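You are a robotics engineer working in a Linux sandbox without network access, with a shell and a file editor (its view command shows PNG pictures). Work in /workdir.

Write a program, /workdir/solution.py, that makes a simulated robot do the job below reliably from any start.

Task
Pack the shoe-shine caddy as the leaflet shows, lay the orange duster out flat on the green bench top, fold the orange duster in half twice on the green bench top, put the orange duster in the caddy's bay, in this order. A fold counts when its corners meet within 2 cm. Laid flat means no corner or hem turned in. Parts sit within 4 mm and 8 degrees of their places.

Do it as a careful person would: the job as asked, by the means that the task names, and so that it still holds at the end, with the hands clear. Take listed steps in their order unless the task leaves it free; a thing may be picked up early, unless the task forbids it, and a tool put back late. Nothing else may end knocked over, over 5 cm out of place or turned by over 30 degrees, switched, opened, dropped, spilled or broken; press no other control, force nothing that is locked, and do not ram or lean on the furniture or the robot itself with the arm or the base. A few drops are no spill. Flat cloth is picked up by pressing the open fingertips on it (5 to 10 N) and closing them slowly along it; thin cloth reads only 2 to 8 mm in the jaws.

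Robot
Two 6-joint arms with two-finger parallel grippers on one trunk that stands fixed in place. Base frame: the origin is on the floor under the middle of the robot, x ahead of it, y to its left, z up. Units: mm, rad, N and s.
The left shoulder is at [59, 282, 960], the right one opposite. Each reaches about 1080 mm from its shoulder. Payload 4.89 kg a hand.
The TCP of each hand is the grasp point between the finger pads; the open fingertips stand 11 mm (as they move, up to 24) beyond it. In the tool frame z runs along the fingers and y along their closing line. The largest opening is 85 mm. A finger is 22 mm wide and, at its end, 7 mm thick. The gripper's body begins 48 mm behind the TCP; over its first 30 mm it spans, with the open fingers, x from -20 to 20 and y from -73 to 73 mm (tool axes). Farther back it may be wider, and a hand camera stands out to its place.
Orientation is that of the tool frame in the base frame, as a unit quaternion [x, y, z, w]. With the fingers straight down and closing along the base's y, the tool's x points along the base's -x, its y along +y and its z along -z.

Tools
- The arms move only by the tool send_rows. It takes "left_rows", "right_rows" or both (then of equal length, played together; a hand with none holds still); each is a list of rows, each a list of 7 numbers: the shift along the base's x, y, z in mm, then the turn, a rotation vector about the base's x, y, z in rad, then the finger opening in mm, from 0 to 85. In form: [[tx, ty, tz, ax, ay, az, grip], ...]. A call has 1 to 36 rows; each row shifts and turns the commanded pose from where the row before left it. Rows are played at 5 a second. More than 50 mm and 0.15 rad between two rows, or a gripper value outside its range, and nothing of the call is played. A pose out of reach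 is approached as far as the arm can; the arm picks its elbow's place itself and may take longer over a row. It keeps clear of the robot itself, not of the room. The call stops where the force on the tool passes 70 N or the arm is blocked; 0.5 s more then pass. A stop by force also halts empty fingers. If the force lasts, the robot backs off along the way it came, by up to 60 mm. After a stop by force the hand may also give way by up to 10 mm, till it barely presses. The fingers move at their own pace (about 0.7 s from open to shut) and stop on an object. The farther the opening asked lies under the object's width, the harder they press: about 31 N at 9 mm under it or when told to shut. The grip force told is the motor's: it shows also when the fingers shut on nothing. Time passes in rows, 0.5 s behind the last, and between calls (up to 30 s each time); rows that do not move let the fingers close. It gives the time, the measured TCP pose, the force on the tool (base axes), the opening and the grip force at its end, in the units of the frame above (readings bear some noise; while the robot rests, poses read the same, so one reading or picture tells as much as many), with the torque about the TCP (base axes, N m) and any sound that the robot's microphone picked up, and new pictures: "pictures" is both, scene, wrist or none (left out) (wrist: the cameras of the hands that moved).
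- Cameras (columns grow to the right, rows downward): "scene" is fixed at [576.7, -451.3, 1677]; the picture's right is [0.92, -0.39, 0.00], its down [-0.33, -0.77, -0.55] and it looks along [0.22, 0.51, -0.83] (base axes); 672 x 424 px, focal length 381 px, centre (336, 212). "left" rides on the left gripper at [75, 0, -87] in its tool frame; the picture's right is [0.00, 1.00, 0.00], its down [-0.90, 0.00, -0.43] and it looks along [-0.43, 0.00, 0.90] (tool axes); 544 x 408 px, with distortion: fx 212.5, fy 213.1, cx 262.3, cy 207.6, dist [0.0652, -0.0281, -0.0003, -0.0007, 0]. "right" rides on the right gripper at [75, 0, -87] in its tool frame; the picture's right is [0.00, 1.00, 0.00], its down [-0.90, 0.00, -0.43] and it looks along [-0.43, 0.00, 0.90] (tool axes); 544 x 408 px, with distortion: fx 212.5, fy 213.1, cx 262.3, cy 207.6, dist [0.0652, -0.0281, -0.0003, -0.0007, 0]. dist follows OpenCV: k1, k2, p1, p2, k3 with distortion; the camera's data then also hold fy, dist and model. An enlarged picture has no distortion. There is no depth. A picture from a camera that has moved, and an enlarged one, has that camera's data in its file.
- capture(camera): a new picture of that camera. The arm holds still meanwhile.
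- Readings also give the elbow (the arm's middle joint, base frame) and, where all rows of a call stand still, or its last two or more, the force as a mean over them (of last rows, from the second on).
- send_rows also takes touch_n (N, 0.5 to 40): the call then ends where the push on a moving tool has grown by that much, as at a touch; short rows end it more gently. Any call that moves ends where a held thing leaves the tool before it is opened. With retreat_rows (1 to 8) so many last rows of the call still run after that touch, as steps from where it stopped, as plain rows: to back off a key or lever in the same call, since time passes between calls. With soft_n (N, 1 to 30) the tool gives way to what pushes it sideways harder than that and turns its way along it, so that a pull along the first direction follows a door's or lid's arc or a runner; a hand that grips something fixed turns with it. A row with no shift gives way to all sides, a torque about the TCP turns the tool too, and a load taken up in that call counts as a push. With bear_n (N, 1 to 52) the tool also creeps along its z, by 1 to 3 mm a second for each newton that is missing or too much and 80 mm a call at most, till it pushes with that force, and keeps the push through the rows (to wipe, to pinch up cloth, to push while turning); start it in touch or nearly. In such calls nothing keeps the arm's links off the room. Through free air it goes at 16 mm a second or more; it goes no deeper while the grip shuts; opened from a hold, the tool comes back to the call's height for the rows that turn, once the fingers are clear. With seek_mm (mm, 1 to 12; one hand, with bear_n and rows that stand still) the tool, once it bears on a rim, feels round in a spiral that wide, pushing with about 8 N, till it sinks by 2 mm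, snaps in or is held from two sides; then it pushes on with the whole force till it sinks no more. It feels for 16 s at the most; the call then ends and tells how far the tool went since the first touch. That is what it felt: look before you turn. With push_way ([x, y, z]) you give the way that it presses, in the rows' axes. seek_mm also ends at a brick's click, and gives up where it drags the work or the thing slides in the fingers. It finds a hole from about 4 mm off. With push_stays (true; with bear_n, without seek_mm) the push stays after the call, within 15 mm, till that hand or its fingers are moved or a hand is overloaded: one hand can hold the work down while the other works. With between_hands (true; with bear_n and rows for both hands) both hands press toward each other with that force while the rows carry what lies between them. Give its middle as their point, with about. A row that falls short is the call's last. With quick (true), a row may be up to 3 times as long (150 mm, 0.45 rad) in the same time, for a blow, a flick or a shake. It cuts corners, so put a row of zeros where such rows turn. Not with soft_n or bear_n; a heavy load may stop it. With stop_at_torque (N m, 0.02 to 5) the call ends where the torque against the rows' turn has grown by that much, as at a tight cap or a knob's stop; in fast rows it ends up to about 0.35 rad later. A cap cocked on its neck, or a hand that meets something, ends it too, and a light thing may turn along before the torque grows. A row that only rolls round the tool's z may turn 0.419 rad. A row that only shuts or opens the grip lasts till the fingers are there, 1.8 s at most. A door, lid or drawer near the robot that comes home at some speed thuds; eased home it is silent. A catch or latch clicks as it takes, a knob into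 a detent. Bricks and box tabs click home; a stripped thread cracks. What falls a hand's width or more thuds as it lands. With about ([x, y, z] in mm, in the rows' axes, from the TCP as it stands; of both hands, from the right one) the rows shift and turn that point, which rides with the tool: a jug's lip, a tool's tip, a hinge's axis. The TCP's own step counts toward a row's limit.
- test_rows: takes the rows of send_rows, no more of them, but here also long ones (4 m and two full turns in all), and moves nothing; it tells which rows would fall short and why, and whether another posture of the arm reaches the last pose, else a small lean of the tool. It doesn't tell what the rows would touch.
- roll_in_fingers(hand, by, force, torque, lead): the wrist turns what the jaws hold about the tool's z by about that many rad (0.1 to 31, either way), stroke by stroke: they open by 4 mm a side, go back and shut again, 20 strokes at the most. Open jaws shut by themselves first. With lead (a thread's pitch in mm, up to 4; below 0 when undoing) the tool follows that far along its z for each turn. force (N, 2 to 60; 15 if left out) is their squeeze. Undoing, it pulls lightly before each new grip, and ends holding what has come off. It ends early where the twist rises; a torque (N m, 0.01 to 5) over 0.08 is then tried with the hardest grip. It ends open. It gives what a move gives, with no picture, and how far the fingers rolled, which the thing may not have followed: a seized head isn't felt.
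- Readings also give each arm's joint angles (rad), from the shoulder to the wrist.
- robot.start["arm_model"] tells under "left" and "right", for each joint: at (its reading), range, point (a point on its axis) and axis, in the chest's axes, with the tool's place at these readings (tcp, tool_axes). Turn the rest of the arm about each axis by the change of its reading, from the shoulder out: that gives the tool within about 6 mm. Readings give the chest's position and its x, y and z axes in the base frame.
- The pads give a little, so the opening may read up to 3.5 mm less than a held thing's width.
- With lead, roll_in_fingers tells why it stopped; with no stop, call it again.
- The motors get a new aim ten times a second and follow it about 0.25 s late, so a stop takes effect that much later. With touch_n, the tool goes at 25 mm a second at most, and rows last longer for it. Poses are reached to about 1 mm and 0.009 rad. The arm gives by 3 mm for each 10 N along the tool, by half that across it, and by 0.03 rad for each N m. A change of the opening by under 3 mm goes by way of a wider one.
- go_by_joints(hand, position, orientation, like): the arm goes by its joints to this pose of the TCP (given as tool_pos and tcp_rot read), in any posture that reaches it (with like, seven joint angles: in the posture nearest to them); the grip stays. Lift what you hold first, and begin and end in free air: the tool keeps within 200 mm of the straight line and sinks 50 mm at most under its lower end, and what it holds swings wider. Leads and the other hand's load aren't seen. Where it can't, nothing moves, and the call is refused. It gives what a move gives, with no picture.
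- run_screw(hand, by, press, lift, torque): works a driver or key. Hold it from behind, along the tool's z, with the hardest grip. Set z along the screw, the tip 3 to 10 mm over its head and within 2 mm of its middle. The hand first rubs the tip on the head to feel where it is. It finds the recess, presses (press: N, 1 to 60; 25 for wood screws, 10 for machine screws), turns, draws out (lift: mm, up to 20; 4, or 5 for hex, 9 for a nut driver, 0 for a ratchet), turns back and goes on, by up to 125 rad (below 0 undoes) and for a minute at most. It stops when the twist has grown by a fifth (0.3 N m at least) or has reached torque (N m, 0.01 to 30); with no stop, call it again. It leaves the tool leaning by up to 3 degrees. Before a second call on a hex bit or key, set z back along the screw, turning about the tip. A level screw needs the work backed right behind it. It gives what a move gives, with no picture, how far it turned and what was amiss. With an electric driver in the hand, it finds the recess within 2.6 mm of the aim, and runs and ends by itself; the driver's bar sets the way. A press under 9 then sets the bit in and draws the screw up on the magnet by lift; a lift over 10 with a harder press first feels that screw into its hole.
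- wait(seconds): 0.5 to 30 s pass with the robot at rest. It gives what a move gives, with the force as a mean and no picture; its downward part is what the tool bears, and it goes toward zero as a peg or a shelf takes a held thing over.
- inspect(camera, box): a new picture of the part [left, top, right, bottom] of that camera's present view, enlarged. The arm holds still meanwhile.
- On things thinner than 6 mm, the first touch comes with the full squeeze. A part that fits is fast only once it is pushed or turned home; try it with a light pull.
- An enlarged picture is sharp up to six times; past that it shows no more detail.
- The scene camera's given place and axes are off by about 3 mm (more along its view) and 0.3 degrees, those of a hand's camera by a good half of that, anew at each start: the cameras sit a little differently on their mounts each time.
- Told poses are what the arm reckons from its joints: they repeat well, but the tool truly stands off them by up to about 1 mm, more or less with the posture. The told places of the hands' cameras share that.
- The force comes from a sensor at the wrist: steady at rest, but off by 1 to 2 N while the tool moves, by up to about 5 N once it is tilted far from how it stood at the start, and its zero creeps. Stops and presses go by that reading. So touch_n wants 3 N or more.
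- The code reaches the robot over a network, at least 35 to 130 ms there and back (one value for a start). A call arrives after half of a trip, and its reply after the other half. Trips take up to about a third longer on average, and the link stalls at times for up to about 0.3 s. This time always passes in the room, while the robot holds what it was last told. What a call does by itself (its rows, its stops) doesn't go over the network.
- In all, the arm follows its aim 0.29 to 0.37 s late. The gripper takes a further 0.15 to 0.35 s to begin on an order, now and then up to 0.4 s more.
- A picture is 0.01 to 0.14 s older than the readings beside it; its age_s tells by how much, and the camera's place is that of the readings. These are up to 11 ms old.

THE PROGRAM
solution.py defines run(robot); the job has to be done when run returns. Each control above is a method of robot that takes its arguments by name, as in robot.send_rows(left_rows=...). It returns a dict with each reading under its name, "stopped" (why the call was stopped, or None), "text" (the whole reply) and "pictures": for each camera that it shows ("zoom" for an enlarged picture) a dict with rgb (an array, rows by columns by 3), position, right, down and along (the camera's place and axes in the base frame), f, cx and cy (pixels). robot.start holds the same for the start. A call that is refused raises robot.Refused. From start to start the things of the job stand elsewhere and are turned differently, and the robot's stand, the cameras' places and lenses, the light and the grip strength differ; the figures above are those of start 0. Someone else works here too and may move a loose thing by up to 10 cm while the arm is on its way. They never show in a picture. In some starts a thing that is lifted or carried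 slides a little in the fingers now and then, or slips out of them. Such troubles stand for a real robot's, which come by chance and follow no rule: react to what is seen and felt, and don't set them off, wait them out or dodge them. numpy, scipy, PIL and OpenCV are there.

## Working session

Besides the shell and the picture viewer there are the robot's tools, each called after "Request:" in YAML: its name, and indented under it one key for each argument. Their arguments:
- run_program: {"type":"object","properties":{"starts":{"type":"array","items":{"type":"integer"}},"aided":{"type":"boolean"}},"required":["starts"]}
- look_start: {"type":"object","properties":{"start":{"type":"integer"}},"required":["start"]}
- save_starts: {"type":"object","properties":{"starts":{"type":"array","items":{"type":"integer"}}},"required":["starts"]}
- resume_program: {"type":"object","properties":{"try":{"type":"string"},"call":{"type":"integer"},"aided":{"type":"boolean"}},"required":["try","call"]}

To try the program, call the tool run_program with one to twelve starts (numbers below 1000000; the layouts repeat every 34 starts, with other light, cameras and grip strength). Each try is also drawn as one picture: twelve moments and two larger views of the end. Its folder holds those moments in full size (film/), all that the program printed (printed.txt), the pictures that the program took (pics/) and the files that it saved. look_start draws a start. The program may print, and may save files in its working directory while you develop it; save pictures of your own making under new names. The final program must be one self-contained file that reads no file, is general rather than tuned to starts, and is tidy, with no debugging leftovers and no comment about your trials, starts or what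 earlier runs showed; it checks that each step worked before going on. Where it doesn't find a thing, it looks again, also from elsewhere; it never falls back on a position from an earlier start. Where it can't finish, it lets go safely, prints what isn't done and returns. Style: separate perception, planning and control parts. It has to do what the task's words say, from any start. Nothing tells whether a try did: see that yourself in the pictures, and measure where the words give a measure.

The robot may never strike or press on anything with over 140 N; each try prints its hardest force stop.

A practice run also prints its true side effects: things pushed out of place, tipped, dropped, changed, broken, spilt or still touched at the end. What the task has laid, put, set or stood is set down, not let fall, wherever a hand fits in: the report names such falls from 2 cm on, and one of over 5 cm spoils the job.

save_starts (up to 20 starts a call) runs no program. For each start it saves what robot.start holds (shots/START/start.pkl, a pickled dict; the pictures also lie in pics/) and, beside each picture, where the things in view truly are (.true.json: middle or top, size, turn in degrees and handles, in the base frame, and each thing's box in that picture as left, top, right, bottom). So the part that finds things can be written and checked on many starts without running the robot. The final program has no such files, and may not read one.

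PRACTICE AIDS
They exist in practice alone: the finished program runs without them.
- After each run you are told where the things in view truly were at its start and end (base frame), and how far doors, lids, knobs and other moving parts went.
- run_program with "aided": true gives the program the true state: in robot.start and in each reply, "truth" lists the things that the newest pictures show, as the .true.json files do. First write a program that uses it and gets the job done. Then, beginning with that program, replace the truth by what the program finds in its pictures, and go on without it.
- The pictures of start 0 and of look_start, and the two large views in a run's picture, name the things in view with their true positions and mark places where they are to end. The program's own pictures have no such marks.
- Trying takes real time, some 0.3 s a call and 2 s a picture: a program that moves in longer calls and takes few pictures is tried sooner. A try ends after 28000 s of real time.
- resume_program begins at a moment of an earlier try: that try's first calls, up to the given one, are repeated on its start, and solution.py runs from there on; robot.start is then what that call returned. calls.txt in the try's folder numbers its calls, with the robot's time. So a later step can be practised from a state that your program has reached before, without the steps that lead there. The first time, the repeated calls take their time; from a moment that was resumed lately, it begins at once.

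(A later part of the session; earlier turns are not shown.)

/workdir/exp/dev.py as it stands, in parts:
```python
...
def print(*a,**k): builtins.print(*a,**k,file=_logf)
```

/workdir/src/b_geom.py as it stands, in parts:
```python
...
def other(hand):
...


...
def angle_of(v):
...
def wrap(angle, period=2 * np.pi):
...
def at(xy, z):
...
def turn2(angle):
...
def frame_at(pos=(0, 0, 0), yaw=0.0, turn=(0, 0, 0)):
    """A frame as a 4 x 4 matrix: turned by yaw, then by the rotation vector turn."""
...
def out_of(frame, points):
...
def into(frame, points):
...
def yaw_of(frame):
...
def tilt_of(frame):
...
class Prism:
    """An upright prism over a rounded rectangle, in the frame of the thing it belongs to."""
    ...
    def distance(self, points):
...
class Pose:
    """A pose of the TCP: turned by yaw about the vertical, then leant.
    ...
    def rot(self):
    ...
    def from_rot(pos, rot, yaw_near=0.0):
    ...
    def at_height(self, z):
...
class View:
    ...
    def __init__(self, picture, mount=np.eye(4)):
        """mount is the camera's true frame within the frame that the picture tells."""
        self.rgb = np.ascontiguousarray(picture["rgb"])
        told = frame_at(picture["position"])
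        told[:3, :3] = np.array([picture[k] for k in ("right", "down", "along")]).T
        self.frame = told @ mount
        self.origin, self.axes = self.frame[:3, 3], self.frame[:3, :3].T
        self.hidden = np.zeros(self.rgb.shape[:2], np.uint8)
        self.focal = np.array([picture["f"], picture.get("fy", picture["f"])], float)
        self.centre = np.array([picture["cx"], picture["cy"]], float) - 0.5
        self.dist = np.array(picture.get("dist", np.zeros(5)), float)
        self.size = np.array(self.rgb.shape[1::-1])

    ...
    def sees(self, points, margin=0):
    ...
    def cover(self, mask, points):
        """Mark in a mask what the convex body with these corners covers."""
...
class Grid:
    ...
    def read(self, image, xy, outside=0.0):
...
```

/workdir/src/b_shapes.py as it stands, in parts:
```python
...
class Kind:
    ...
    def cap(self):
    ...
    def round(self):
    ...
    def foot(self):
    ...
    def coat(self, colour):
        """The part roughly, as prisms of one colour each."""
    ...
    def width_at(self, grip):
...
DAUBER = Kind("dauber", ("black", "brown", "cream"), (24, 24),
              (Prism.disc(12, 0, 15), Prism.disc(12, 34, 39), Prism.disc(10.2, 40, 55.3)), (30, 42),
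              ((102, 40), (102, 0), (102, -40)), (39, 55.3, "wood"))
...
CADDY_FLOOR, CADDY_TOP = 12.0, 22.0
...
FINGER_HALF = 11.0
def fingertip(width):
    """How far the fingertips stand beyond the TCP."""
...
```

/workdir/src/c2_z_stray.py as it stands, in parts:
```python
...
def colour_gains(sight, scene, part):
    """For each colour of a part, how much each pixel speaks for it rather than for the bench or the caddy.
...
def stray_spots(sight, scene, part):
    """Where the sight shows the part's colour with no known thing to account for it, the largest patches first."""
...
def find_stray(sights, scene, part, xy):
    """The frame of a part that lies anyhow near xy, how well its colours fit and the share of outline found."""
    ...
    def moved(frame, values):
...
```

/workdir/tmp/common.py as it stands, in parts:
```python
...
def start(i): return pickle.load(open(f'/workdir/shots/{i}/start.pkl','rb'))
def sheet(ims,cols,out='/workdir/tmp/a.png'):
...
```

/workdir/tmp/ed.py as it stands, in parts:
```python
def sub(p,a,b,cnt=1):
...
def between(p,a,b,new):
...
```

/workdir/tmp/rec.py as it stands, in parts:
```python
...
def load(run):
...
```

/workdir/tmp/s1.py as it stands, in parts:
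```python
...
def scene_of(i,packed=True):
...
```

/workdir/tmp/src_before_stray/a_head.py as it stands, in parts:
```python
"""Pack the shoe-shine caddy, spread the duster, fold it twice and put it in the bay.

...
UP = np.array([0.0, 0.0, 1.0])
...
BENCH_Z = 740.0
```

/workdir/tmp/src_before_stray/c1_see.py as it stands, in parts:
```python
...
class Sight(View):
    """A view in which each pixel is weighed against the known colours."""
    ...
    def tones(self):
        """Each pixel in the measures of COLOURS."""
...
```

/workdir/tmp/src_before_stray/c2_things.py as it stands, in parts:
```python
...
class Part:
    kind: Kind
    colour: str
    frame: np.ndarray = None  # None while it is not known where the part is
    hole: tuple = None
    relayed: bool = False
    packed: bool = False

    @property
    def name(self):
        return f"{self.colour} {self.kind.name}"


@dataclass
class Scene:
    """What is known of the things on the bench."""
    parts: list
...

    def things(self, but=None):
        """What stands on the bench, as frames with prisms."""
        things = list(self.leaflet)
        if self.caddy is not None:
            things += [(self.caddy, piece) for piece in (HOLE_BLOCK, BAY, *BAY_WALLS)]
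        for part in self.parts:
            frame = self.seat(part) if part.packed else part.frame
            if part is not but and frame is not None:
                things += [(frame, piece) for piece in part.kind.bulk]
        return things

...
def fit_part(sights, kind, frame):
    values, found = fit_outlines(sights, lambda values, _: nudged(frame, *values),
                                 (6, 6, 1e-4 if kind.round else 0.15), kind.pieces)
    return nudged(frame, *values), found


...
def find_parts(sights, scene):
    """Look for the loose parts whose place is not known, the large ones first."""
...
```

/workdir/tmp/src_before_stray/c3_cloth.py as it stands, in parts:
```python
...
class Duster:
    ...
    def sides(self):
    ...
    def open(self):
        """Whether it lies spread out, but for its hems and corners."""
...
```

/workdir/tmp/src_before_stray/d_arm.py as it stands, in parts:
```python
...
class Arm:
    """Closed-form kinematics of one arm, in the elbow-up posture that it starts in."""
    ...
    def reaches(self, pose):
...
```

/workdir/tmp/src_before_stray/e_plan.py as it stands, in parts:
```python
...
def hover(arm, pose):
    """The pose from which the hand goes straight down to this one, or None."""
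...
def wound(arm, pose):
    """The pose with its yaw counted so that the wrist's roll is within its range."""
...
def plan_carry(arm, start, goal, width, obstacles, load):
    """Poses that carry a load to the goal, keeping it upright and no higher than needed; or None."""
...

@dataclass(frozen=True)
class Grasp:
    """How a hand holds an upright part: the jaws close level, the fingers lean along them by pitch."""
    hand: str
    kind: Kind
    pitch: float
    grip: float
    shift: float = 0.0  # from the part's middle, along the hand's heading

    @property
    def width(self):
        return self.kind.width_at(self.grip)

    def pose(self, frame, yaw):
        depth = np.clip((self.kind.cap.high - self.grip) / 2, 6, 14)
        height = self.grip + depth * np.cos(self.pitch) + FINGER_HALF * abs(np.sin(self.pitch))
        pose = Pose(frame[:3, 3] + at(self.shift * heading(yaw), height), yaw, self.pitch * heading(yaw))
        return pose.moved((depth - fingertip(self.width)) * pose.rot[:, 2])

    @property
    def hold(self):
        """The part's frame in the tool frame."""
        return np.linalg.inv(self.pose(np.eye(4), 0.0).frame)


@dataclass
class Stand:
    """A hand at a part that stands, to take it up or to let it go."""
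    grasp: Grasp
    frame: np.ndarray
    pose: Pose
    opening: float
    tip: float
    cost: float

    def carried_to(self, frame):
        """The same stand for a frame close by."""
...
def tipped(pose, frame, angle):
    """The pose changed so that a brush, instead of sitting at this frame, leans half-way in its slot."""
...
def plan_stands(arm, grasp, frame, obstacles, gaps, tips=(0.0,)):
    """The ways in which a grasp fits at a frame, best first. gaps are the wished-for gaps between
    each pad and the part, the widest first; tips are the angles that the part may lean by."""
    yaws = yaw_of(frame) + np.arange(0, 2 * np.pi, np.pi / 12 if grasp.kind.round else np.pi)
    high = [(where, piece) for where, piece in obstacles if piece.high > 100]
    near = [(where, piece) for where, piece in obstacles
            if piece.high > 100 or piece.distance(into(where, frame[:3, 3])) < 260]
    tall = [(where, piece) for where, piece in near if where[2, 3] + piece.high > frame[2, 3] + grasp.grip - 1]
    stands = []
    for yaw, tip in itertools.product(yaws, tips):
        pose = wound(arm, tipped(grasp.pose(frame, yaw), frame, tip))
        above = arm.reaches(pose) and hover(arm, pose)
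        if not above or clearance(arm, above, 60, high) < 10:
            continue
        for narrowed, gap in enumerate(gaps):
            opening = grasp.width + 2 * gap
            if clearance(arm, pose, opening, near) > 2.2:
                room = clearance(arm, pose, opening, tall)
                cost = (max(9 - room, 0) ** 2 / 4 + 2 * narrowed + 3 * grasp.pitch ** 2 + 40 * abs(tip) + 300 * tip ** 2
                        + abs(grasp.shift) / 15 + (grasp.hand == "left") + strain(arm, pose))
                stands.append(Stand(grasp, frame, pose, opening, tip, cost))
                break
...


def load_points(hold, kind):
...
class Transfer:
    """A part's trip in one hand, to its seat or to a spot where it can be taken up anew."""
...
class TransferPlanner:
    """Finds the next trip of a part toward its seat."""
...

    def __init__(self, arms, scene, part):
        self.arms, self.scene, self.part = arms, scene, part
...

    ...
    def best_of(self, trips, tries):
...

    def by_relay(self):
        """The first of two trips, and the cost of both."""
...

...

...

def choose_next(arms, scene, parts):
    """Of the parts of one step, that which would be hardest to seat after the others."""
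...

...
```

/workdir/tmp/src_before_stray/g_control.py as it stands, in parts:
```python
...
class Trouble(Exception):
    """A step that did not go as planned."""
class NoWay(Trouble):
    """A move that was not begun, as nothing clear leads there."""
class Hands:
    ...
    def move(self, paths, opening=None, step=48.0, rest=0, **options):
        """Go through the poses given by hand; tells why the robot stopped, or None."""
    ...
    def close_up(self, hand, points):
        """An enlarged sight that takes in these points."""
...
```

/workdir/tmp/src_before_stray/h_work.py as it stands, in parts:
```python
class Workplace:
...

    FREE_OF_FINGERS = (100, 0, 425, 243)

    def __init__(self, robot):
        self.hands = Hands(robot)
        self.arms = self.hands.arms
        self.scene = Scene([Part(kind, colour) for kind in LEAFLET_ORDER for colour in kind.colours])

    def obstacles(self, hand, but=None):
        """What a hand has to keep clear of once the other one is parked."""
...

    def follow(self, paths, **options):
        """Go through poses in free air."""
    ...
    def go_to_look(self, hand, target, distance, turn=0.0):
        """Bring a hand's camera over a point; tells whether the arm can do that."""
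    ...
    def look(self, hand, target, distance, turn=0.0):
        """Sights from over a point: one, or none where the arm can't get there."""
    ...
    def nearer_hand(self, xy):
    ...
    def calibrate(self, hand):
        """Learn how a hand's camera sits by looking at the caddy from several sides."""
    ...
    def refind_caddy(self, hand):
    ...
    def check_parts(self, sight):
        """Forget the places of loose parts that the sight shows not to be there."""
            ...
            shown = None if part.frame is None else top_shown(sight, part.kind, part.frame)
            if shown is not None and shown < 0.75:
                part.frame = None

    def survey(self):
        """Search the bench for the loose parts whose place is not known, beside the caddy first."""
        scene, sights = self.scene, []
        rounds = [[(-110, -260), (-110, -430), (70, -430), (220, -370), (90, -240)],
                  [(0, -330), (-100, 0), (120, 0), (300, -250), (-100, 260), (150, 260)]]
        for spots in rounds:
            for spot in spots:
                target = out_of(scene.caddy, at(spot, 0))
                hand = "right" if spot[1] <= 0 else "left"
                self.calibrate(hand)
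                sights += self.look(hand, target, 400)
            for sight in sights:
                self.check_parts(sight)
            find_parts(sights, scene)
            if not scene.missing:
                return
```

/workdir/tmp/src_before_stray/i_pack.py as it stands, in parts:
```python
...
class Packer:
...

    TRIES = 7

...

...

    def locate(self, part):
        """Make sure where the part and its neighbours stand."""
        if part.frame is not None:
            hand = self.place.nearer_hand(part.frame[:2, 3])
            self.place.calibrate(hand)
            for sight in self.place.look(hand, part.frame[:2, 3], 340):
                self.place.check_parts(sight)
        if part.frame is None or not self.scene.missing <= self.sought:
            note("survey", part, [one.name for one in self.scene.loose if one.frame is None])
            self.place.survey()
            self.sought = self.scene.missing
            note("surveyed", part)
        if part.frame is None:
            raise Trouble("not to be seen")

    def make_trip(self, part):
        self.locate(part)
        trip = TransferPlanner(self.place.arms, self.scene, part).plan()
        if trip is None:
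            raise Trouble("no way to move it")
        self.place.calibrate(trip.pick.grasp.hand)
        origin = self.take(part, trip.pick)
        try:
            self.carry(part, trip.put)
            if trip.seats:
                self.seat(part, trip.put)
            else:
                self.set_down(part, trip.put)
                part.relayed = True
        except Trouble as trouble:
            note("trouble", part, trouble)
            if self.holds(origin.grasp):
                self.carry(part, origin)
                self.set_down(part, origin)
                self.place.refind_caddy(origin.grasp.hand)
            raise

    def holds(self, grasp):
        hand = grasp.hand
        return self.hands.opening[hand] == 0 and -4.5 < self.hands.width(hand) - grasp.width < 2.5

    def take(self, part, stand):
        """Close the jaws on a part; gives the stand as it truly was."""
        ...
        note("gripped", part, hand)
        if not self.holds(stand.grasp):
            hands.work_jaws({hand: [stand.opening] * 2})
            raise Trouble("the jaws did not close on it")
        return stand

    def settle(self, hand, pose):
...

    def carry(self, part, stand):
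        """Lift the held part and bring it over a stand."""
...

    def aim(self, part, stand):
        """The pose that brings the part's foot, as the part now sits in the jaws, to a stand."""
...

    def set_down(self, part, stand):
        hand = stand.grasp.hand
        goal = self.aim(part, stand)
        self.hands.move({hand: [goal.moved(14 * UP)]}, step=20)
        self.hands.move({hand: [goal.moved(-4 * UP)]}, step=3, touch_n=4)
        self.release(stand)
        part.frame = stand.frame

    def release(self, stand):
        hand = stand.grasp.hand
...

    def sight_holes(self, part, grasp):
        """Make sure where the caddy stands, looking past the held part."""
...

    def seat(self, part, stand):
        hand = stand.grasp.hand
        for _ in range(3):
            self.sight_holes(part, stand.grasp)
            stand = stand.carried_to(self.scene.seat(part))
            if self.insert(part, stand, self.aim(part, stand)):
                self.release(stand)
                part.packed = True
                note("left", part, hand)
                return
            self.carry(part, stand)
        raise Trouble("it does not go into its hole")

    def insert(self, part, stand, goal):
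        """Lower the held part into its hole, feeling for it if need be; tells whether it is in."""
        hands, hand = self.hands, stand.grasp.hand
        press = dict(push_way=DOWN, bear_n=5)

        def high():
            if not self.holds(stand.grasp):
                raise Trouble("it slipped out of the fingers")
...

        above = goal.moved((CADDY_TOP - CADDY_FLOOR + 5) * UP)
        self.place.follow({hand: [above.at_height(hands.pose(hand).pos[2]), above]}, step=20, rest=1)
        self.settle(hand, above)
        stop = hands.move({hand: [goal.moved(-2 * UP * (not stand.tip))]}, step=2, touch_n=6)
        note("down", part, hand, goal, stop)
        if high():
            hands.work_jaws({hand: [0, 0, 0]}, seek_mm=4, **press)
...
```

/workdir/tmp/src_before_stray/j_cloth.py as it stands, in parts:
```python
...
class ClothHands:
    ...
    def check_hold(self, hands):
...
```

View /workdir/tmp/a.png

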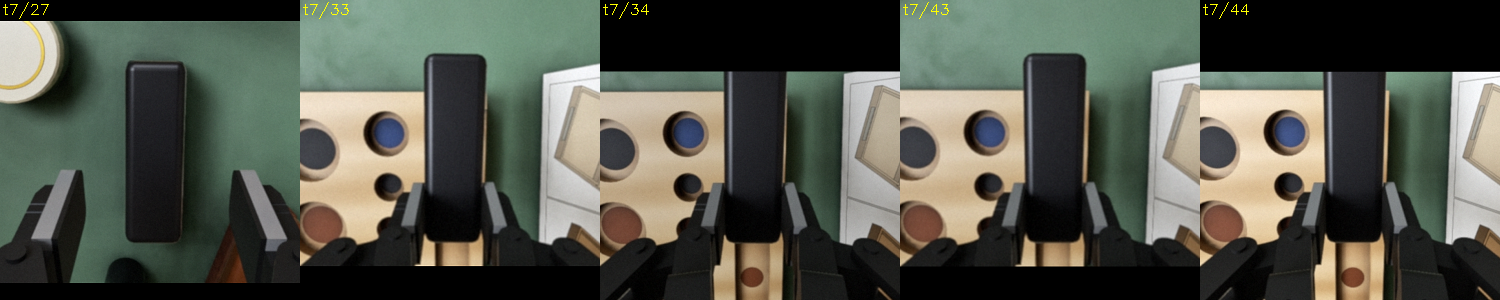

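```bash
cd /workdir/tmp; python3 - <<'E'
from ed import *
# ---- Part
sub('src/c2_things.py','''    hole: tuple = None
    relayed: bool = False
    packed: bool = False

    @property
    def name(self):
        return f"{self.colour} {self.kind.name}"
''','''    hole: tuple = None
    last: np.ndarray = None  # where it was when it was lost from sight
    relayed: bool = False
    packed: bool = False

    @property
    def name(self):
        return f"{self.colour} {self.kind.name}"

    def lose(self, near):
        self.frame, self.last = None, np.array(near[:2])
''')
sub('src/c2_things.py','''    def things(self, but=None):''','''    def is_seated(self, part, frame):
        off = np.linalg.inv(self.seat(part)) @ frame
        askew = 0.0 if part.kind.round else abs(wrap(yaw_of(off), np.pi))
        return np.linalg.norm(out_of(off, part.kind.middle) - part.kind.middle) < 3.5 and max(tilt_of(off), askew) < 0.1

    def things(self, but=None):''')
sub('src/c2_things.py','''                                 (6, 6, 1e-4 if kind.round else 0.15), kind.pieces)''','''                                 (6, 6, 1e-4 if kind.round and not tilt_of(frame) else 0.15), kind.pieces)''')
open('/workdir/src/c2_z_stray.py','a').write('''

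def settled(frame, kind):
    """A found frame made exactly upright if it is nearly so, else given a level y if the part is round."""
    middle, tilt = out_of(frame, kind.middle), tilt_of(frame)
    if tilt < 0.1:
        floor = min(BENCH_Z + np.array([0, CADDY_FLOOR, CADDY_TOP]), key=lambda z: abs(z - frame[2, 3]))
        return frame_at(at(middle, floor if abs(floor - frame[2, 3]) < 4 else frame[2, 3]), yaw_of(frame))
    if kind.round:
        return frame_at(middle, angle_of(frame[:2, 2])) @ frame_at(turn=(0, tilt, 0)) @ frame_at(-kind.middle)
    return frame
''')
# ---- planner
between('src/e_plan.py','@dataclass(frozen=True)\nclass Grasp:','@dataclass\nclass Stand:','''@dataclass(frozen=True)
class Grasp:
    """How a hand holds a part: the jaws close across its axis, and the fingers lean from that axis by pitch."""
    hand: str
    kind: Kind
    pitch: float
    grip: float
    shift: float = 0.0  # from the part's axis, the way that the fingers lean

    @property
    def width(self):
        return self.kind.width_at(self.grip)

    @property
    def depth(self):
        return np.clip((self.kind.cap.high - self.grip) / 2, 6, 14)

    def for_lying(self):
        """The same grasp with the fingertips stopping short of what the part's side lies on."""
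        beyond = self.depth * abs(np.sin(self.pitch)) + FINGER_HALF * abs(np.cos(self.pitch))
        return replace(self, shift=np.sign(self.pitch) * min(self.kind.foot.half_width - 4 - beyond, 0))

    @cached_property
    def hold(self):
        """The part's frame in the tool frame."""
        height = self.grip + self.depth * np.cos(self.pitch) + FINGER_HALF * abs(np.sin(self.pitch))
        pose = Pose(np.array([self.shift, 0, height]), 0.0, np.array([self.pitch, 0.0]))
        return np.linalg.inv(pose.moved((self.depth - fingertip(self.width)) * pose.rot[:, 2]).frame)

    def pose(self, frame, spin):
        tool = frame @ frame_at(yaw=spin) @ np.linalg.inv(self.hold)
        return Pose.from_rot(tool[:3, 3], tool[:3, :3])


''')
between('src/e_plan.py','    yaws = yaw_of(frame) + np.arange(0, 2 * np.pi, np.pi / 12','        above = arm.reaches(pose)','''    high = [(where, piece) for where, piece in obstacles if piece.high > 100]
    near = [(where, piece) for where, piece in obstacles
            if piece.high > 100 or piece.distance(into(where, frame[:3, 3])) < 260]
    tall = [(where, piece) for where, piece in near if where[2, 3] + piece.high > out_of(frame, grasp.grip * UP)[2] - 1]
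    stands = []
    for spin, tip in itertools.product(np.arange(0, 2 * np.pi, np.pi / 12 if grasp.kind.round else np.pi), tips):
        pose = wound(arm, tipped(grasp.pose(frame, spin), frame, tip))
        if pose.lean @ pose.lean > 1.2 or abs(pose.rot[2, 1]) > 0.6:
            continue
''')
sub('src/e_plan.py','''2 * narrowed + 3 * grasp.pitch ** 2 + 40''','''2 * narrowed + 3 * pose.lean @ pose.lean + 40''')
between('src/e_plan.py','    def by_relay(self):','def choose_next','''    def uprights(self):
        yaws = [0.0] if self.part.kind.round else np.arange(0, np.pi, np.pi / 6)
        return [frame_at(spot, yaw) for spot in self.spots() for yaw in yaws]

    def havens(self, grasp):
        """Where a held part can be set down with room round it."""
        return (stand for frame in self.uprights()[::-1] for stand in self.stands(grasp, frame, self.PUT_GAPS)[:1])

    @staticmethod
    def cheapest(grasps, stands_for):
        return sorted(filter(stands_for, grasps), key=lambda grasp: stands_for(grasp)[0].cost)[:5]

    def relay(self, grasps, frames, onward):
        """The best trip to one of some frames, and its cost with the least of the costs onward(frame)."""
        firsts = self.cheapest(grasps, self.picks)
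        best, best_cost = None, np.inf
        for frame in frames if firsts else ():
            rest = min(onward(frame), default=np.inf)
            trips = [Transfer(pick, put, False) for grasp in firsts if rest < best_cost
                     for put in self.stands(grasp, frame, self.PUT_GAPS)[:4] for pick in self.picks(grasp)[:4]]
            if trip := self.best_of([trip for trip in trips if trip.cost + rest < best_cost - 3], 3):
                best, best_cost = trip, trip.cost + rest
        return best, best_cost

    def stand_aside(self, grasps):
        seconds = self.cheapest(self.grasps, self.seats)
        return self.relay(grasps, self.uprights(), lambda frame: [
            pick.cost + self.seats(grasp)[0].cost for grasp in seconds for pick in self.stands(grasp, frame, self.PICK_GAPS)[:1]])

    def lying_grasps(self, pitches, shares):
        kind = self.part.kind
        return [Grasp(hand, kind, sign * pitch, share * kind.cap.high).for_lying()
                for hand in HANDS for sign in (1, -1) for pitch in pitches for share in shares if kind.round]

    def rescue(self):
        """Stand a tilted or lying part up on a free spot, or else lay it down where that can be done."""
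        kind = self.part.kind
        raising = self.lying_grasps((0.6, 0.8, 1.0), (0.4,))
        trip, _ = self.stand_aside(self.grasps + raising)
        if trip or not kind.round:
            return trip
        on_its_side = frame_at(kind.foot.half_width * UP, turn=(0, np.pi / 2, 0)) @ frame_at(-kind.middle)
        frames = [frame_at(spot, yaw) @ on_its_side for spot in self.spots() for yaw in np.arange(8) * np.pi / 4]
        shifting = self.lying_grasps(np.pi / 2 + np.arange(-2, 3) * 0.35, (-0.2, 0.1, 0.35, 0.6))
        return self.relay(shifting, frames, lambda frame: [
            pick.cost for grasp in raising for pick in self.stands(grasp, frame, self.PICK_GAPS)[:1]])[0]

    def plan(self):
        if tilt_of(self.part.frame):
            return self.rescue()
        direct = self.direct()
        if direct and (direct.cost < 22 or self.part.relayed):
            return direct
        relay, cost = self.stand_aside(self.grasps)
        return relay if relay and (direct is None or cost + 12 < direct.cost) else direct


''')
# ---- workplace
sub('src/h_work.py','''            if shown is not None and shown < 0.75:
                part.frame = None
''','''            if shown is not None and shown < 0.75:
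                part.lose(part.frame[:2, 3])

    def look_round(self, hand, xy):
        """Close sights of a spot from three sides."""
        outward = angle_of(xy - self.arms[hand].base[:2])
        box = Prism(60, 60, BENCH_Z, BENCH_Z + 80, 60, tuple(xy)).corners
        return [self.hands.close_up(hand, box) for offset in ((20, 150), (-110, 0), (20, -150))
                if self.go_to_look(hand, xy + turn2(outward) @ offset, 300)]

    def search(self, part, spots):
        """Look for a part that may lie anyhow, round one spot after the other."""
        for spot in spots:
            hand = self.nearer_hand(spot)
            self.calibrate(hand)
            for sight in self.look(hand, spot, 420):
                for xy in stray_spots(sight, self.scene, part)[:2]:
                    sights = self.look_round(hand, xy)
                    frame, merit, found = find_stray(sights, self.scene, part, xy) if len(sights) > 1 else (None, 0, 0)
                    note("stray", part, sights, xy, frame, merit, found)
                    if merit > 0.25 and found > 0.4:
                        part.frame = settled(frame, part.kind)
                        return
''')
between('src/h_work.py','    def survey(self):',None,'''    def survey(self):
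        """Search the bench for the upright parts whose place is not known, beside the caddy first."""
        scene, sights = self.scene, []
        for spots in self.SURVEY:
            for spot in spots:
                hand = "right" if spot[1] <= 0 else "left"
                self.calibrate(hand)
                sights += self.look(hand, out_of(scene.caddy, at(spot, 0)), 400)
            for sight in sights:
                self.check_parts(sight)
            find_parts(sights, scene)
            if not scene.missing:
                return
''')
sub('src/h_work.py','''    FREE_OF_FINGERS = (100, 0, 425, 243)
''','''    FREE_OF_FINGERS = (100, 0, 425, 243)
    # Two rounds of spots to look at, in the caddy's frame.
    SURVEY = (((-110, -260), (-110, -430), (70, -430), (220, -370), (90, -240)),
              ((0, -330), (-100, 0), (120, 0), (300, -250), (-100, 260), (150, 260)))
''')
# ---- packer
between('src/i_pack.py','    TRIES = 7','    def __init__','''    TRIES = 9

''')
between('src/i_pack.py','    def locate(self, part):','    def holds(self','''    def locate(self, part):
        """Make sure where the part and its neighbours stand."""
        place, scene = self.place, self.scene
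        if part.frame is not None:
            hand = place.nearer_hand(part.frame[:2, 3])
            place.calibrate(hand)
            for sight in place.look(hand, part.frame[:2, 3], 340):
                place.check_parts(sight)
        if part.frame is None and part.last is not None:
            place.search(part, [part.last])
        if part.frame is None or not scene.missing <= self.sought:
            note("survey", part, [one.name for one in scene.loose if one.frame is None])
            place.survey()
            self.sought = scene.missing
            note("surveyed", part)
        if part.frame is None:
            place.search(part, [out_of(scene.caddy, at(spot, 0))[:2] for spots in place.SURVEY for spot in spots])
        if part.frame is None:
            raise Trouble("not to be seen")

    def make_trip(self, part):
        self.locate(part)
        part.packed = self.scene.is_seated(part, part.frame)
        if part.packed:
            return
        planner = TransferPlanner(self.place.arms, self.scene, part)
        trip = planner.plan()
        note("trip", part, trip)
        if trip is None:
            part.lose(part.frame[:2, 3])
            raise Trouble("no way to move it")
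        self.place.calibrate(trip.pick.grasp.hand)
        origin = self.take(part, trip.pick)
        try:
            self.lift(part, origin.grasp)
            self.carry(part, trip.put)
            if not trip.seats:
                self.set_down(part, trip.put)
                part.relayed = not tilt_of(origin.frame)
            elif not self.seat(part, trip.put):
                self.put_back(part, [*itertools.islice(planner.havens(origin.grasp), 6), origin])
        except Trouble as trouble:
            note("trouble", part, trouble)
            if self.holds(origin.grasp):
                self.put_back(part, [origin])
                self.place.refind_caddy(origin.grasp.hand)
            raise

    def put_back(self, part, stands):
        """Set the held part down at the first stand that it can be carried to. It may have slid in the jaws."""
        for stand in stands:
            try:
                self.carry(part, stand)
            except NoWay:
                continue
            break
        self.set_down(part, stand)
        part.lose(stand.frame[:2, 3])

''')
sub('src/i_pack.py','''        part.frame = None
        if (top_shown''','''        part.lose(frame[:2, 3])
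        if (top_shown''')
between('src/i_pack.py','    def carry(self, part, stand):','    def aim(self','''    def check_hold(self, part, grasp):
        if not self.holds(grasp):
            part.lose(self.hands.pose(grasp.hand).pos)
            raise Trouble("it slipped out of the fingers")

    def convey(self, part, grasp, way):
        try:
            self.place.follow({grasp.hand: way}, step=30, rest=1)
        finally:
            self.check_hold(part, grasp)

    def lift(self, part, grasp):
        pose = self.hands.pose(grasp.hand)
        self.convey(part, grasp, [hover(self.place.arms[grasp.hand], pose) or pose.moved(30 * UP)])

    def carry(self, part, stand):
        """Bring the held part over a stand."""
        grasp, hand = stand.grasp, stand.grasp.hand
        arm = self.place.arms[hand]
        way = plan_carry(arm, self.hands.pose(hand), hover(arm, stand.pose) or stand.pose.moved(30 * UP), grasp.width,
                         self.place.obstacles(hand, but=part), load_points(grasp.hold, part.kind))
        if way is None:
            raise NoWay("no clear way to carry it")
        self.convey(part, grasp, way)

''')
between('src/i_pack.py','    def set_down(self, part, stand):','    def release(self','''    def set_down(self, part, stand):
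        hand = stand.grasp.hand
        goal = self.aim(part, stand)
        self.hands.move({hand: [goal.at_height(self.hands.pose(hand).pos[2] - 10), goal.moved(-4 * UP)]}, step=5, touch_n=4)
        self.check_hold(part, stand.grasp)
        self.release(stand)
        part.frame = stand.frame

''')
between('src/i_pack.py','    def seat(self, part, stand):','    def insert(self','''    def seat(self, part, stand):
        """Put the held part in its hole and let go; tells whether that could be done."""
        hand, seat = stand.grasp.hand, None
        for _ in range(2):
            self.sight_holes(part, stand.grasp)
            seat = self.scene.seat(part)
            stand = stand.carried_to(seat)
            if self.insert(part, stand, self.aim(part, stand)):
                break
            self.lift(part, stand.grasp)
        else:
            return False
        self.release(stand)
        frame, found = fit_part([self.hands.close_up(hand, out_of(seat, part.kind.foot.corners * 1.3))], part.kind, seat)
        part.lose(seat[:2, 3])
        part.packed = found > 0.5 and self.scene.is_seated(part, frame)
        note("left", part, hand, frame, found)
        return True

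''')
sub('src/i_pack.py','''        hand, seat = stand.grasp.hand, None
''','''        hand = stand.grasp.hand
''')
sub('src/i_pack.py','''            if not self.holds(stand.grasp):
                raise Trouble("it slipped out of the fingers")
            return hands''','''            self.check_hold(part, stand.grasp)
            return hands''')
sub('src/i_pack.py','''        self.place.follow({hand: [above.at_height(hands.pose(hand).pos[2]), above]}, step=20, rest=1)
        self.settle(hand, above)
        stop = hands.move({hand: [goal.moved(-2 * UP * (not stand.tip))]}, step=2, touch_n=6)
        note("down", part, hand, goal, stop)
''','''        if hands.move({hand: [above.at_height(hands.pose(hand).pos[2]), above]}, step=8, rest=1, touch_n=8):
            return False
        self.settle(hand, above)
        stop = hands.move({hand: [goal.moved(-2 * UP * (not stand.tip))]}, step=2, touch_n=6)
        note("down", part, hand, goal, stop)
''')
E
cat > /workdir/tmp/t1.py <<'E'
# offline: finder + rescue plan on the two real drops
from common import *
import time,pl1
from s1 import *
def note(*a): pass
def scene_now(i,T):
    sc=scene_of(i,False)
    for p in sc.parts:
        t=T[p.name]; p.frame=frame_at([*t['centre'][:2],round(t['foot_top_z'][0])],np.radians(t['yaw']))
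        d=[(np.linalg.norm(out_of(sc.caddy,at(h,0))[:2]-t['centre'][:2]),h) for h in p.kind.holes]
        if min(d)[0]<6 and t['foot_top_z'][0]<756: p.packed=True; p.hole=min(d)[1]
    return sc
for r,i,name,ns in(('018_start1',1,'brown dauber',(124,128,130)),('018_start5',5,'blue cream pot',None)):
    L=pickle.load(open(f'/workdir/runs/{r}/log.pkl','rb')); X=pickle.load(open(f'/workdir/runs/{r}/extra.pkl','rb')); mount=X[0][4]
    T={}
    for n,c,p,t in L:
        if n<200: T.update({x['name']:x for x in t or []})
    sc=scene_now(i,T); part=[p for p in sc.parts if p.name==name][0]; part.frame=None; m=np.array(T[name]['centre']); print(T[name])
    S=[(n,Sight(p,mount)) for n,c,p,t in L if (110 if i==1 else 67)<n<(133 if i==1 else 90)]; S=[(n,s) for n,s in S if s.sees(m[None],30)[0]]; print([(n,(s.origin-m).astype(int)) for n,s in S])
    for n,s in S: print(n,[x-m[:2] for x in stray_spots(s,sc,part)])
    t0=time.time(); fr,me,fo=find_stray([s for n,s in S][-3:],sc,part,m[:2]+[8,-6]); print(time.time()-t0,out_of(fr,part.kind.middle)-m,np.degrees(tilt_of(fr)),fr[:3,2],me,fo)
    part.frame=settled(fr,part.kind); s=start(i); arms={h:Arm(s,h) for h in HANDS}
    for k in range(3):
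        t0=time.time(); trip=TransferPlanner(arms,sc,part).plan(); print(time.time()-t0,trip and (trip.pick.grasp.hand,trip.pick.grasp.pitch,trip.pick.grasp.grip,trip.pick.opening,trip.pick.pose.lean,trip.put.pose.lean,trip.put.frame[:3,3],tilt_of(trip.put.frame),trip.seats,trip.cost))
        if not trip or trip.seats: break
        part.frame=trip.put.frame
E
cd /workdir/tmp; python3 t1.py
```

```text
{'name': 'brown dauber', 'centre': [595.0, -157.0, 775.0], 'size': [24.0, 24.0, 56.0], 'yaw': -83.0, 'tilt': 91, 'foot_top_z': [758.0, 791.0]}
[(124, array([ -30, -198,  360])), (128, array([-215,   30,  360])), (130, array([  2,  33, 360]))]
124 [array([-122.87,  -77.56]), array([ 26.18, -55.19]), array([-19.57,  -2.24]), array([25.77, 74.97]), array([28.64, -8.43]), array([-98., -22.]), array([ 77.74, -60.26])]
128 [array([-193.02,  321.63]), array([-272.12,   35.79]), array([-139.67,  262.21]), array([-186.1,  154.9]), array([11.04, -6.63]), array([-118.2 ,  -45.38]), array([-101.64,  232.2 ]), array([14.25, 27.08]), array([-25.28,  -9.77]), array([-10.  , -64.31]), array([-86.1 , 255.07]), array([-116.54,   14.39]), array([ 43.86, -65.64])]
130 [array([-1.56, -8.87]), array([ 29.75, -50.96]), array([-97.76,   8.98]), array([26.44, 84.07]), array([-72.54, 274.84]), array([-98.,  76.]), array([ 29.11, 127.91]), array([-98., 126.]), array([-55.02, 298.  ])]
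2.2030937671661377 [ 0.99 -1.36 -1.75] 90.3947005031731 [ 0.99  0.12 -0.01] 0.533951239186322 0.7006369426751592
14.266797304153442 ('right', np.float64(2.2707963267948967), -11.06, np.float64(46.0), array([0.69, 0.08]), array([0.49, 0.49]), array([ 445.45, -439.55,  752.  ]), 1.5707963267948966, False, np.float64(13.577667870689028))
7.464118242263794 ('right', 0.8, 22.12, np.float64(46.0), array([-0.55, -0.55]), array([0.57, 0.57]), array([ 465., -420.,  740.]), 0.0, False, np.float64(4.9966154755898))
0.18739700317382812 ('right', 0.0, 30, np.float64(46.0), array([0., 0.]), array([0., 0.]), array([ 597., -110.,  752.]), 0.0, True, np.float64(0.0))
{'name': 'blue cream pot', 'centre': [848.0, -72.0, 786.0], 'size': [36.0, 36.0, 47.0], 'yaw': 153.0, 'tilt': 0, 'foot_top_z': [763.0, 810.0]}
[(77, array([ -35, -236,  352])), (81, array([-220,   -5,  353])), (83, array([-66, -30, 341])), (88, array([-30,  21, 213]))]
77 [array([10.05, 21.65])]
81 [array([12.86,  0.29])]
83 [array([14.18, -0.91])]
88 [array([11.74, -0.93])]
2.386382579803467 [ 11.22   3.01 -20.23] 16.844902682003166 [-0.27 -0.09  0.96] 0.7275929050828789 0.5774647887323944
11.530669212341309 ('right', -0.25, 22, np.float64(58.0), array([0.03, 0.08]), array([-0.25,  0.  ]), array([ 835., -400.,  740.]), 0.0, False, np.float64(0.256539860845985))
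0.7623944282531738 ('right', 0.25, 33, np.float64(58.0), array([0.25, 0.  ]), array([ 0.25, -0.  ]), array([847.,  26., 752.]), 0.0, True, np.float64(0.37500000000000355))
```

```bash
cd /workdir/tmp; cat > t2.py <<'E'
exec(open('t1.py').read().split("for r,i,name")[0])
ims=[]
for r,i,name,ns in(('018_start1',1,'brown dauber',(124,128,130)),('018_start5',5,'blue cream pot',(77,81,88))):
    L=pickle.load(open(f'/workdir/runs/{r}/log.pkl','rb')); X=pickle.load(open(f'/workdir/runs/{r}/extra.pkl','rb')); mount=X[0][4]
    T={}
    for n,c,p,t in L:
        if n<=ns[-1]: T.update({x['name']:x for x in t or []})
        if t and i==5 and n<100: print(n,[x['centre'] for x in t if x['name']==name])
    sc=scene_now(i,T); part=[p for p in sc.parts if p.name==name][0]; part.frame=None; m=np.array(T[name]['centre'])
    S=[Sight(p,mount) for n,c,p,t in L if n in ns]
    for s in S: ims.append(s.rgb)
    for s in S: ims.append(np.uint8(127+127*colour_gains(s,sc,part)[part.colour].clip(-1,1)))
sheet(ims,3)
E
python3 t2.py | tail -15
```

```text
69 [[848.0, -72.0, 786.0]]
71 [[848.0, -72.0, 786.0]]
73 [[848.0, -72.0, 786.0]]
75 [[848.0, -72.0, 786.0]]
77 [[848.0, -72.0, 786.0]]
79 [[848.0, -72.0, 786.0]]
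81 [[848.0, -72.0, 786.0]]
83 [[848.0, -72.0, 786.0]]
85 [[848.0, -72.0, 786.0]]
88 [[848.0, -72.0, 786.0]]
90 [[848.0, -72.0, 786.0]]
92 [[848.0, -72.0, 786.0]]
94 [[848.0, -72.0, 786.0]]
96 [[848.0, -72.0, 786.0]]
99 [[848.0, -72.0, 786.0]]
```

View /workdir/tmp/a.png

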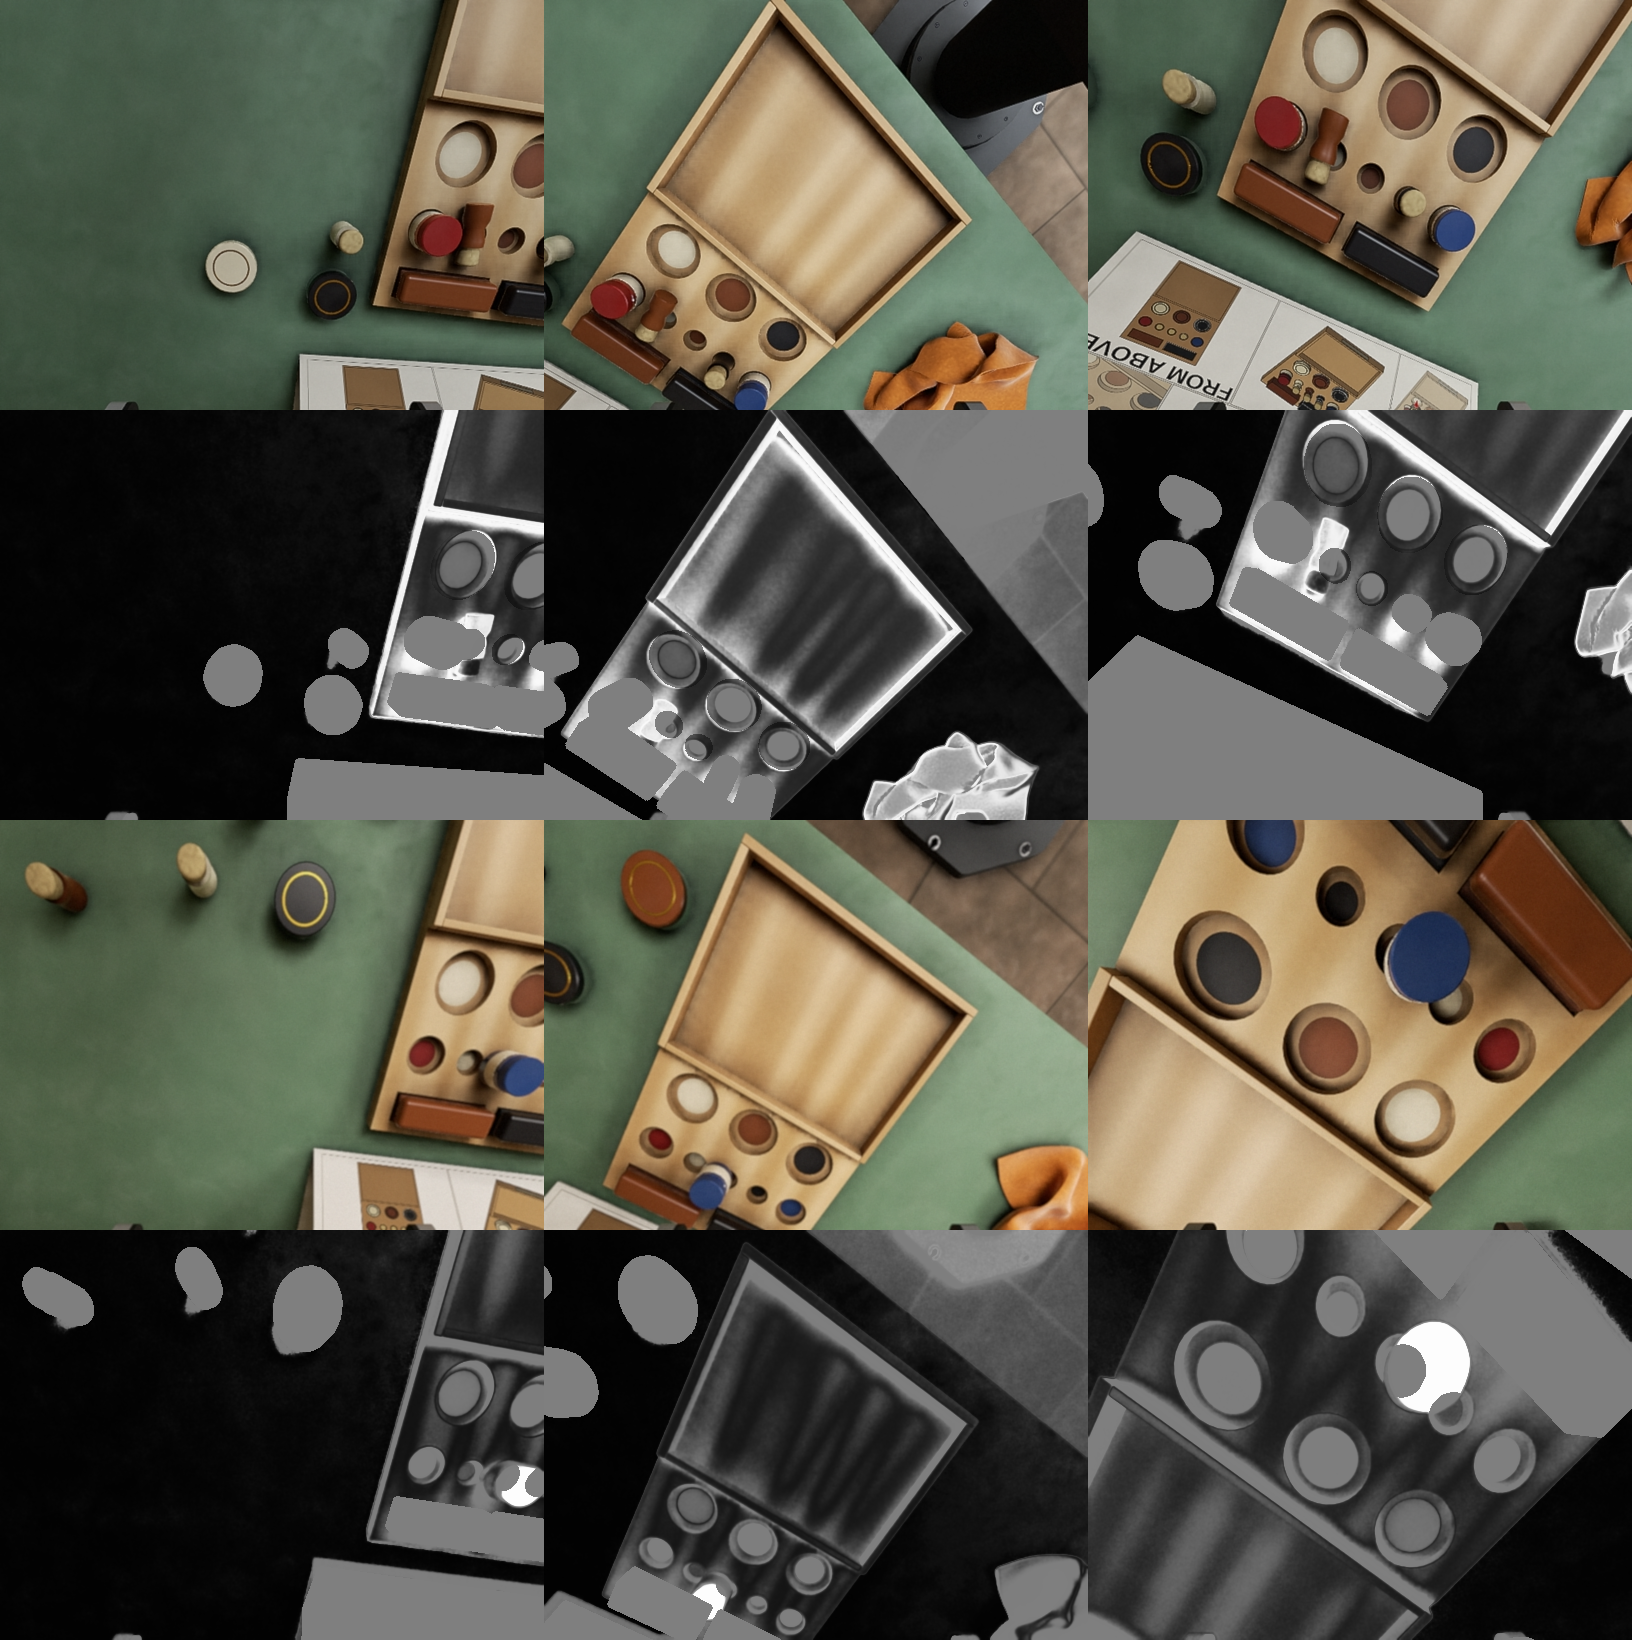

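```bash
cd /workdir/tmp; cat > t3.py <<'E'
exec(open('t1.py').read().split("for r,i,name")[0])
import matplotlib; matplotlib.use('Agg'); import matplotlib.pyplot as plt
D={}
rng=np.random.default_rng(0)
for i in (0,1,4,5,6,8,9,11):
    r=f'018_start{i}'; L=pickle.load(open(f'/workdir/runs/{r}/log.pkl','rb')); X=pickle.load(open(f'/workdir/runs/{r}/extra.pkl','rb')); mount=X[0][4]; T={}; k=0
    for n,c,p,t in L:
        T.update({x['name']:x for x in t or []})
        if n<26 or c!='zoom' or p['position'][2]<1030 or abs(p['position'][1])>600 or k>7: continue
        k+=1; s=Sight(p,mount); sc=scene_now(i,T); cd=T['shoe-shine caddy']; sc.caddy=frame_at([*cd['centre'][:2],740],np.radians(cd['yaw']+90))
        wood=np.zeros_like(s.hidden); oth=np.zeros_like(s.hidden); oth[-25:]=1
        for f,pc in sc.things(): s.cover(wood if f is sc.caddy else oth,out_of(f,pc.corners))
        for q in sc.parts: s.cover(oth,out_of(sc.seat(q),replace(q.kind.foot,high=0).corners))
        m=ndimage.binary_erosion(wood>0,iterations=7)&(oth==0); v=s.tones[m]
        if len(v)>500: D.setdefault('wood',[]).append(v[rng.integers(len(v),size=600)])
        for q in sc.parts:
            m=np.zeros_like(s.hidden); pc=q.kind.coat(q.colour)[0 if q.kind is DAUBER else -1][0]; s.cover(m,out_of(q.frame,pc.corners))
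            if q.kind is DAUBER:
                h=np.zeros_like(m); s.cover(h,out_of(q.frame,DAUBER.cap.corners)); m&=1-h
            m[-25:]=0; v=s.tones[ndimage.binary_erosion(m>0,iterations=6)]
            if len(v)>30 and not q.packed: D.setdefault(q.colour,[]).append(v[rng.integers(len(v),size=80)])
pickle.dump(D,open('tones.pkl','wb'))
fig,ax=plt.subplots(1,3,figsize=(18,6.5))
for c,col in(('wood','goldenrod'),('brown','saddlebrown'),('cream','cyan'),('black','k'),('red','r'),('blue','b')):
    v=np.vstack(D[c]); ax[0].plot(v[:,1],v[:,2],'.',ms=1,c=col); ax[1].plot(v[:,0],v[:,1],'.',ms=1,c=col); ax[2].plot(v[:,0],v[:,1]+v[:,2],'.',ms=1,c=col)
for a in ax: a.grid()
plt.tight_layout(); plt.savefig('a.png',dpi=85)
E
python3 t3.py
```

```text
Traceback (most recent call last):
  File "/workdir/tmp/t3.py", line 2, in <module>
    import matplotlib; matplotlib.use('Agg'); import matplotlib.pyplot as plt
    ^^^^^^^^^^^^^^^^^
ModuleNotFoundError: No module named 'matplotlib'
```

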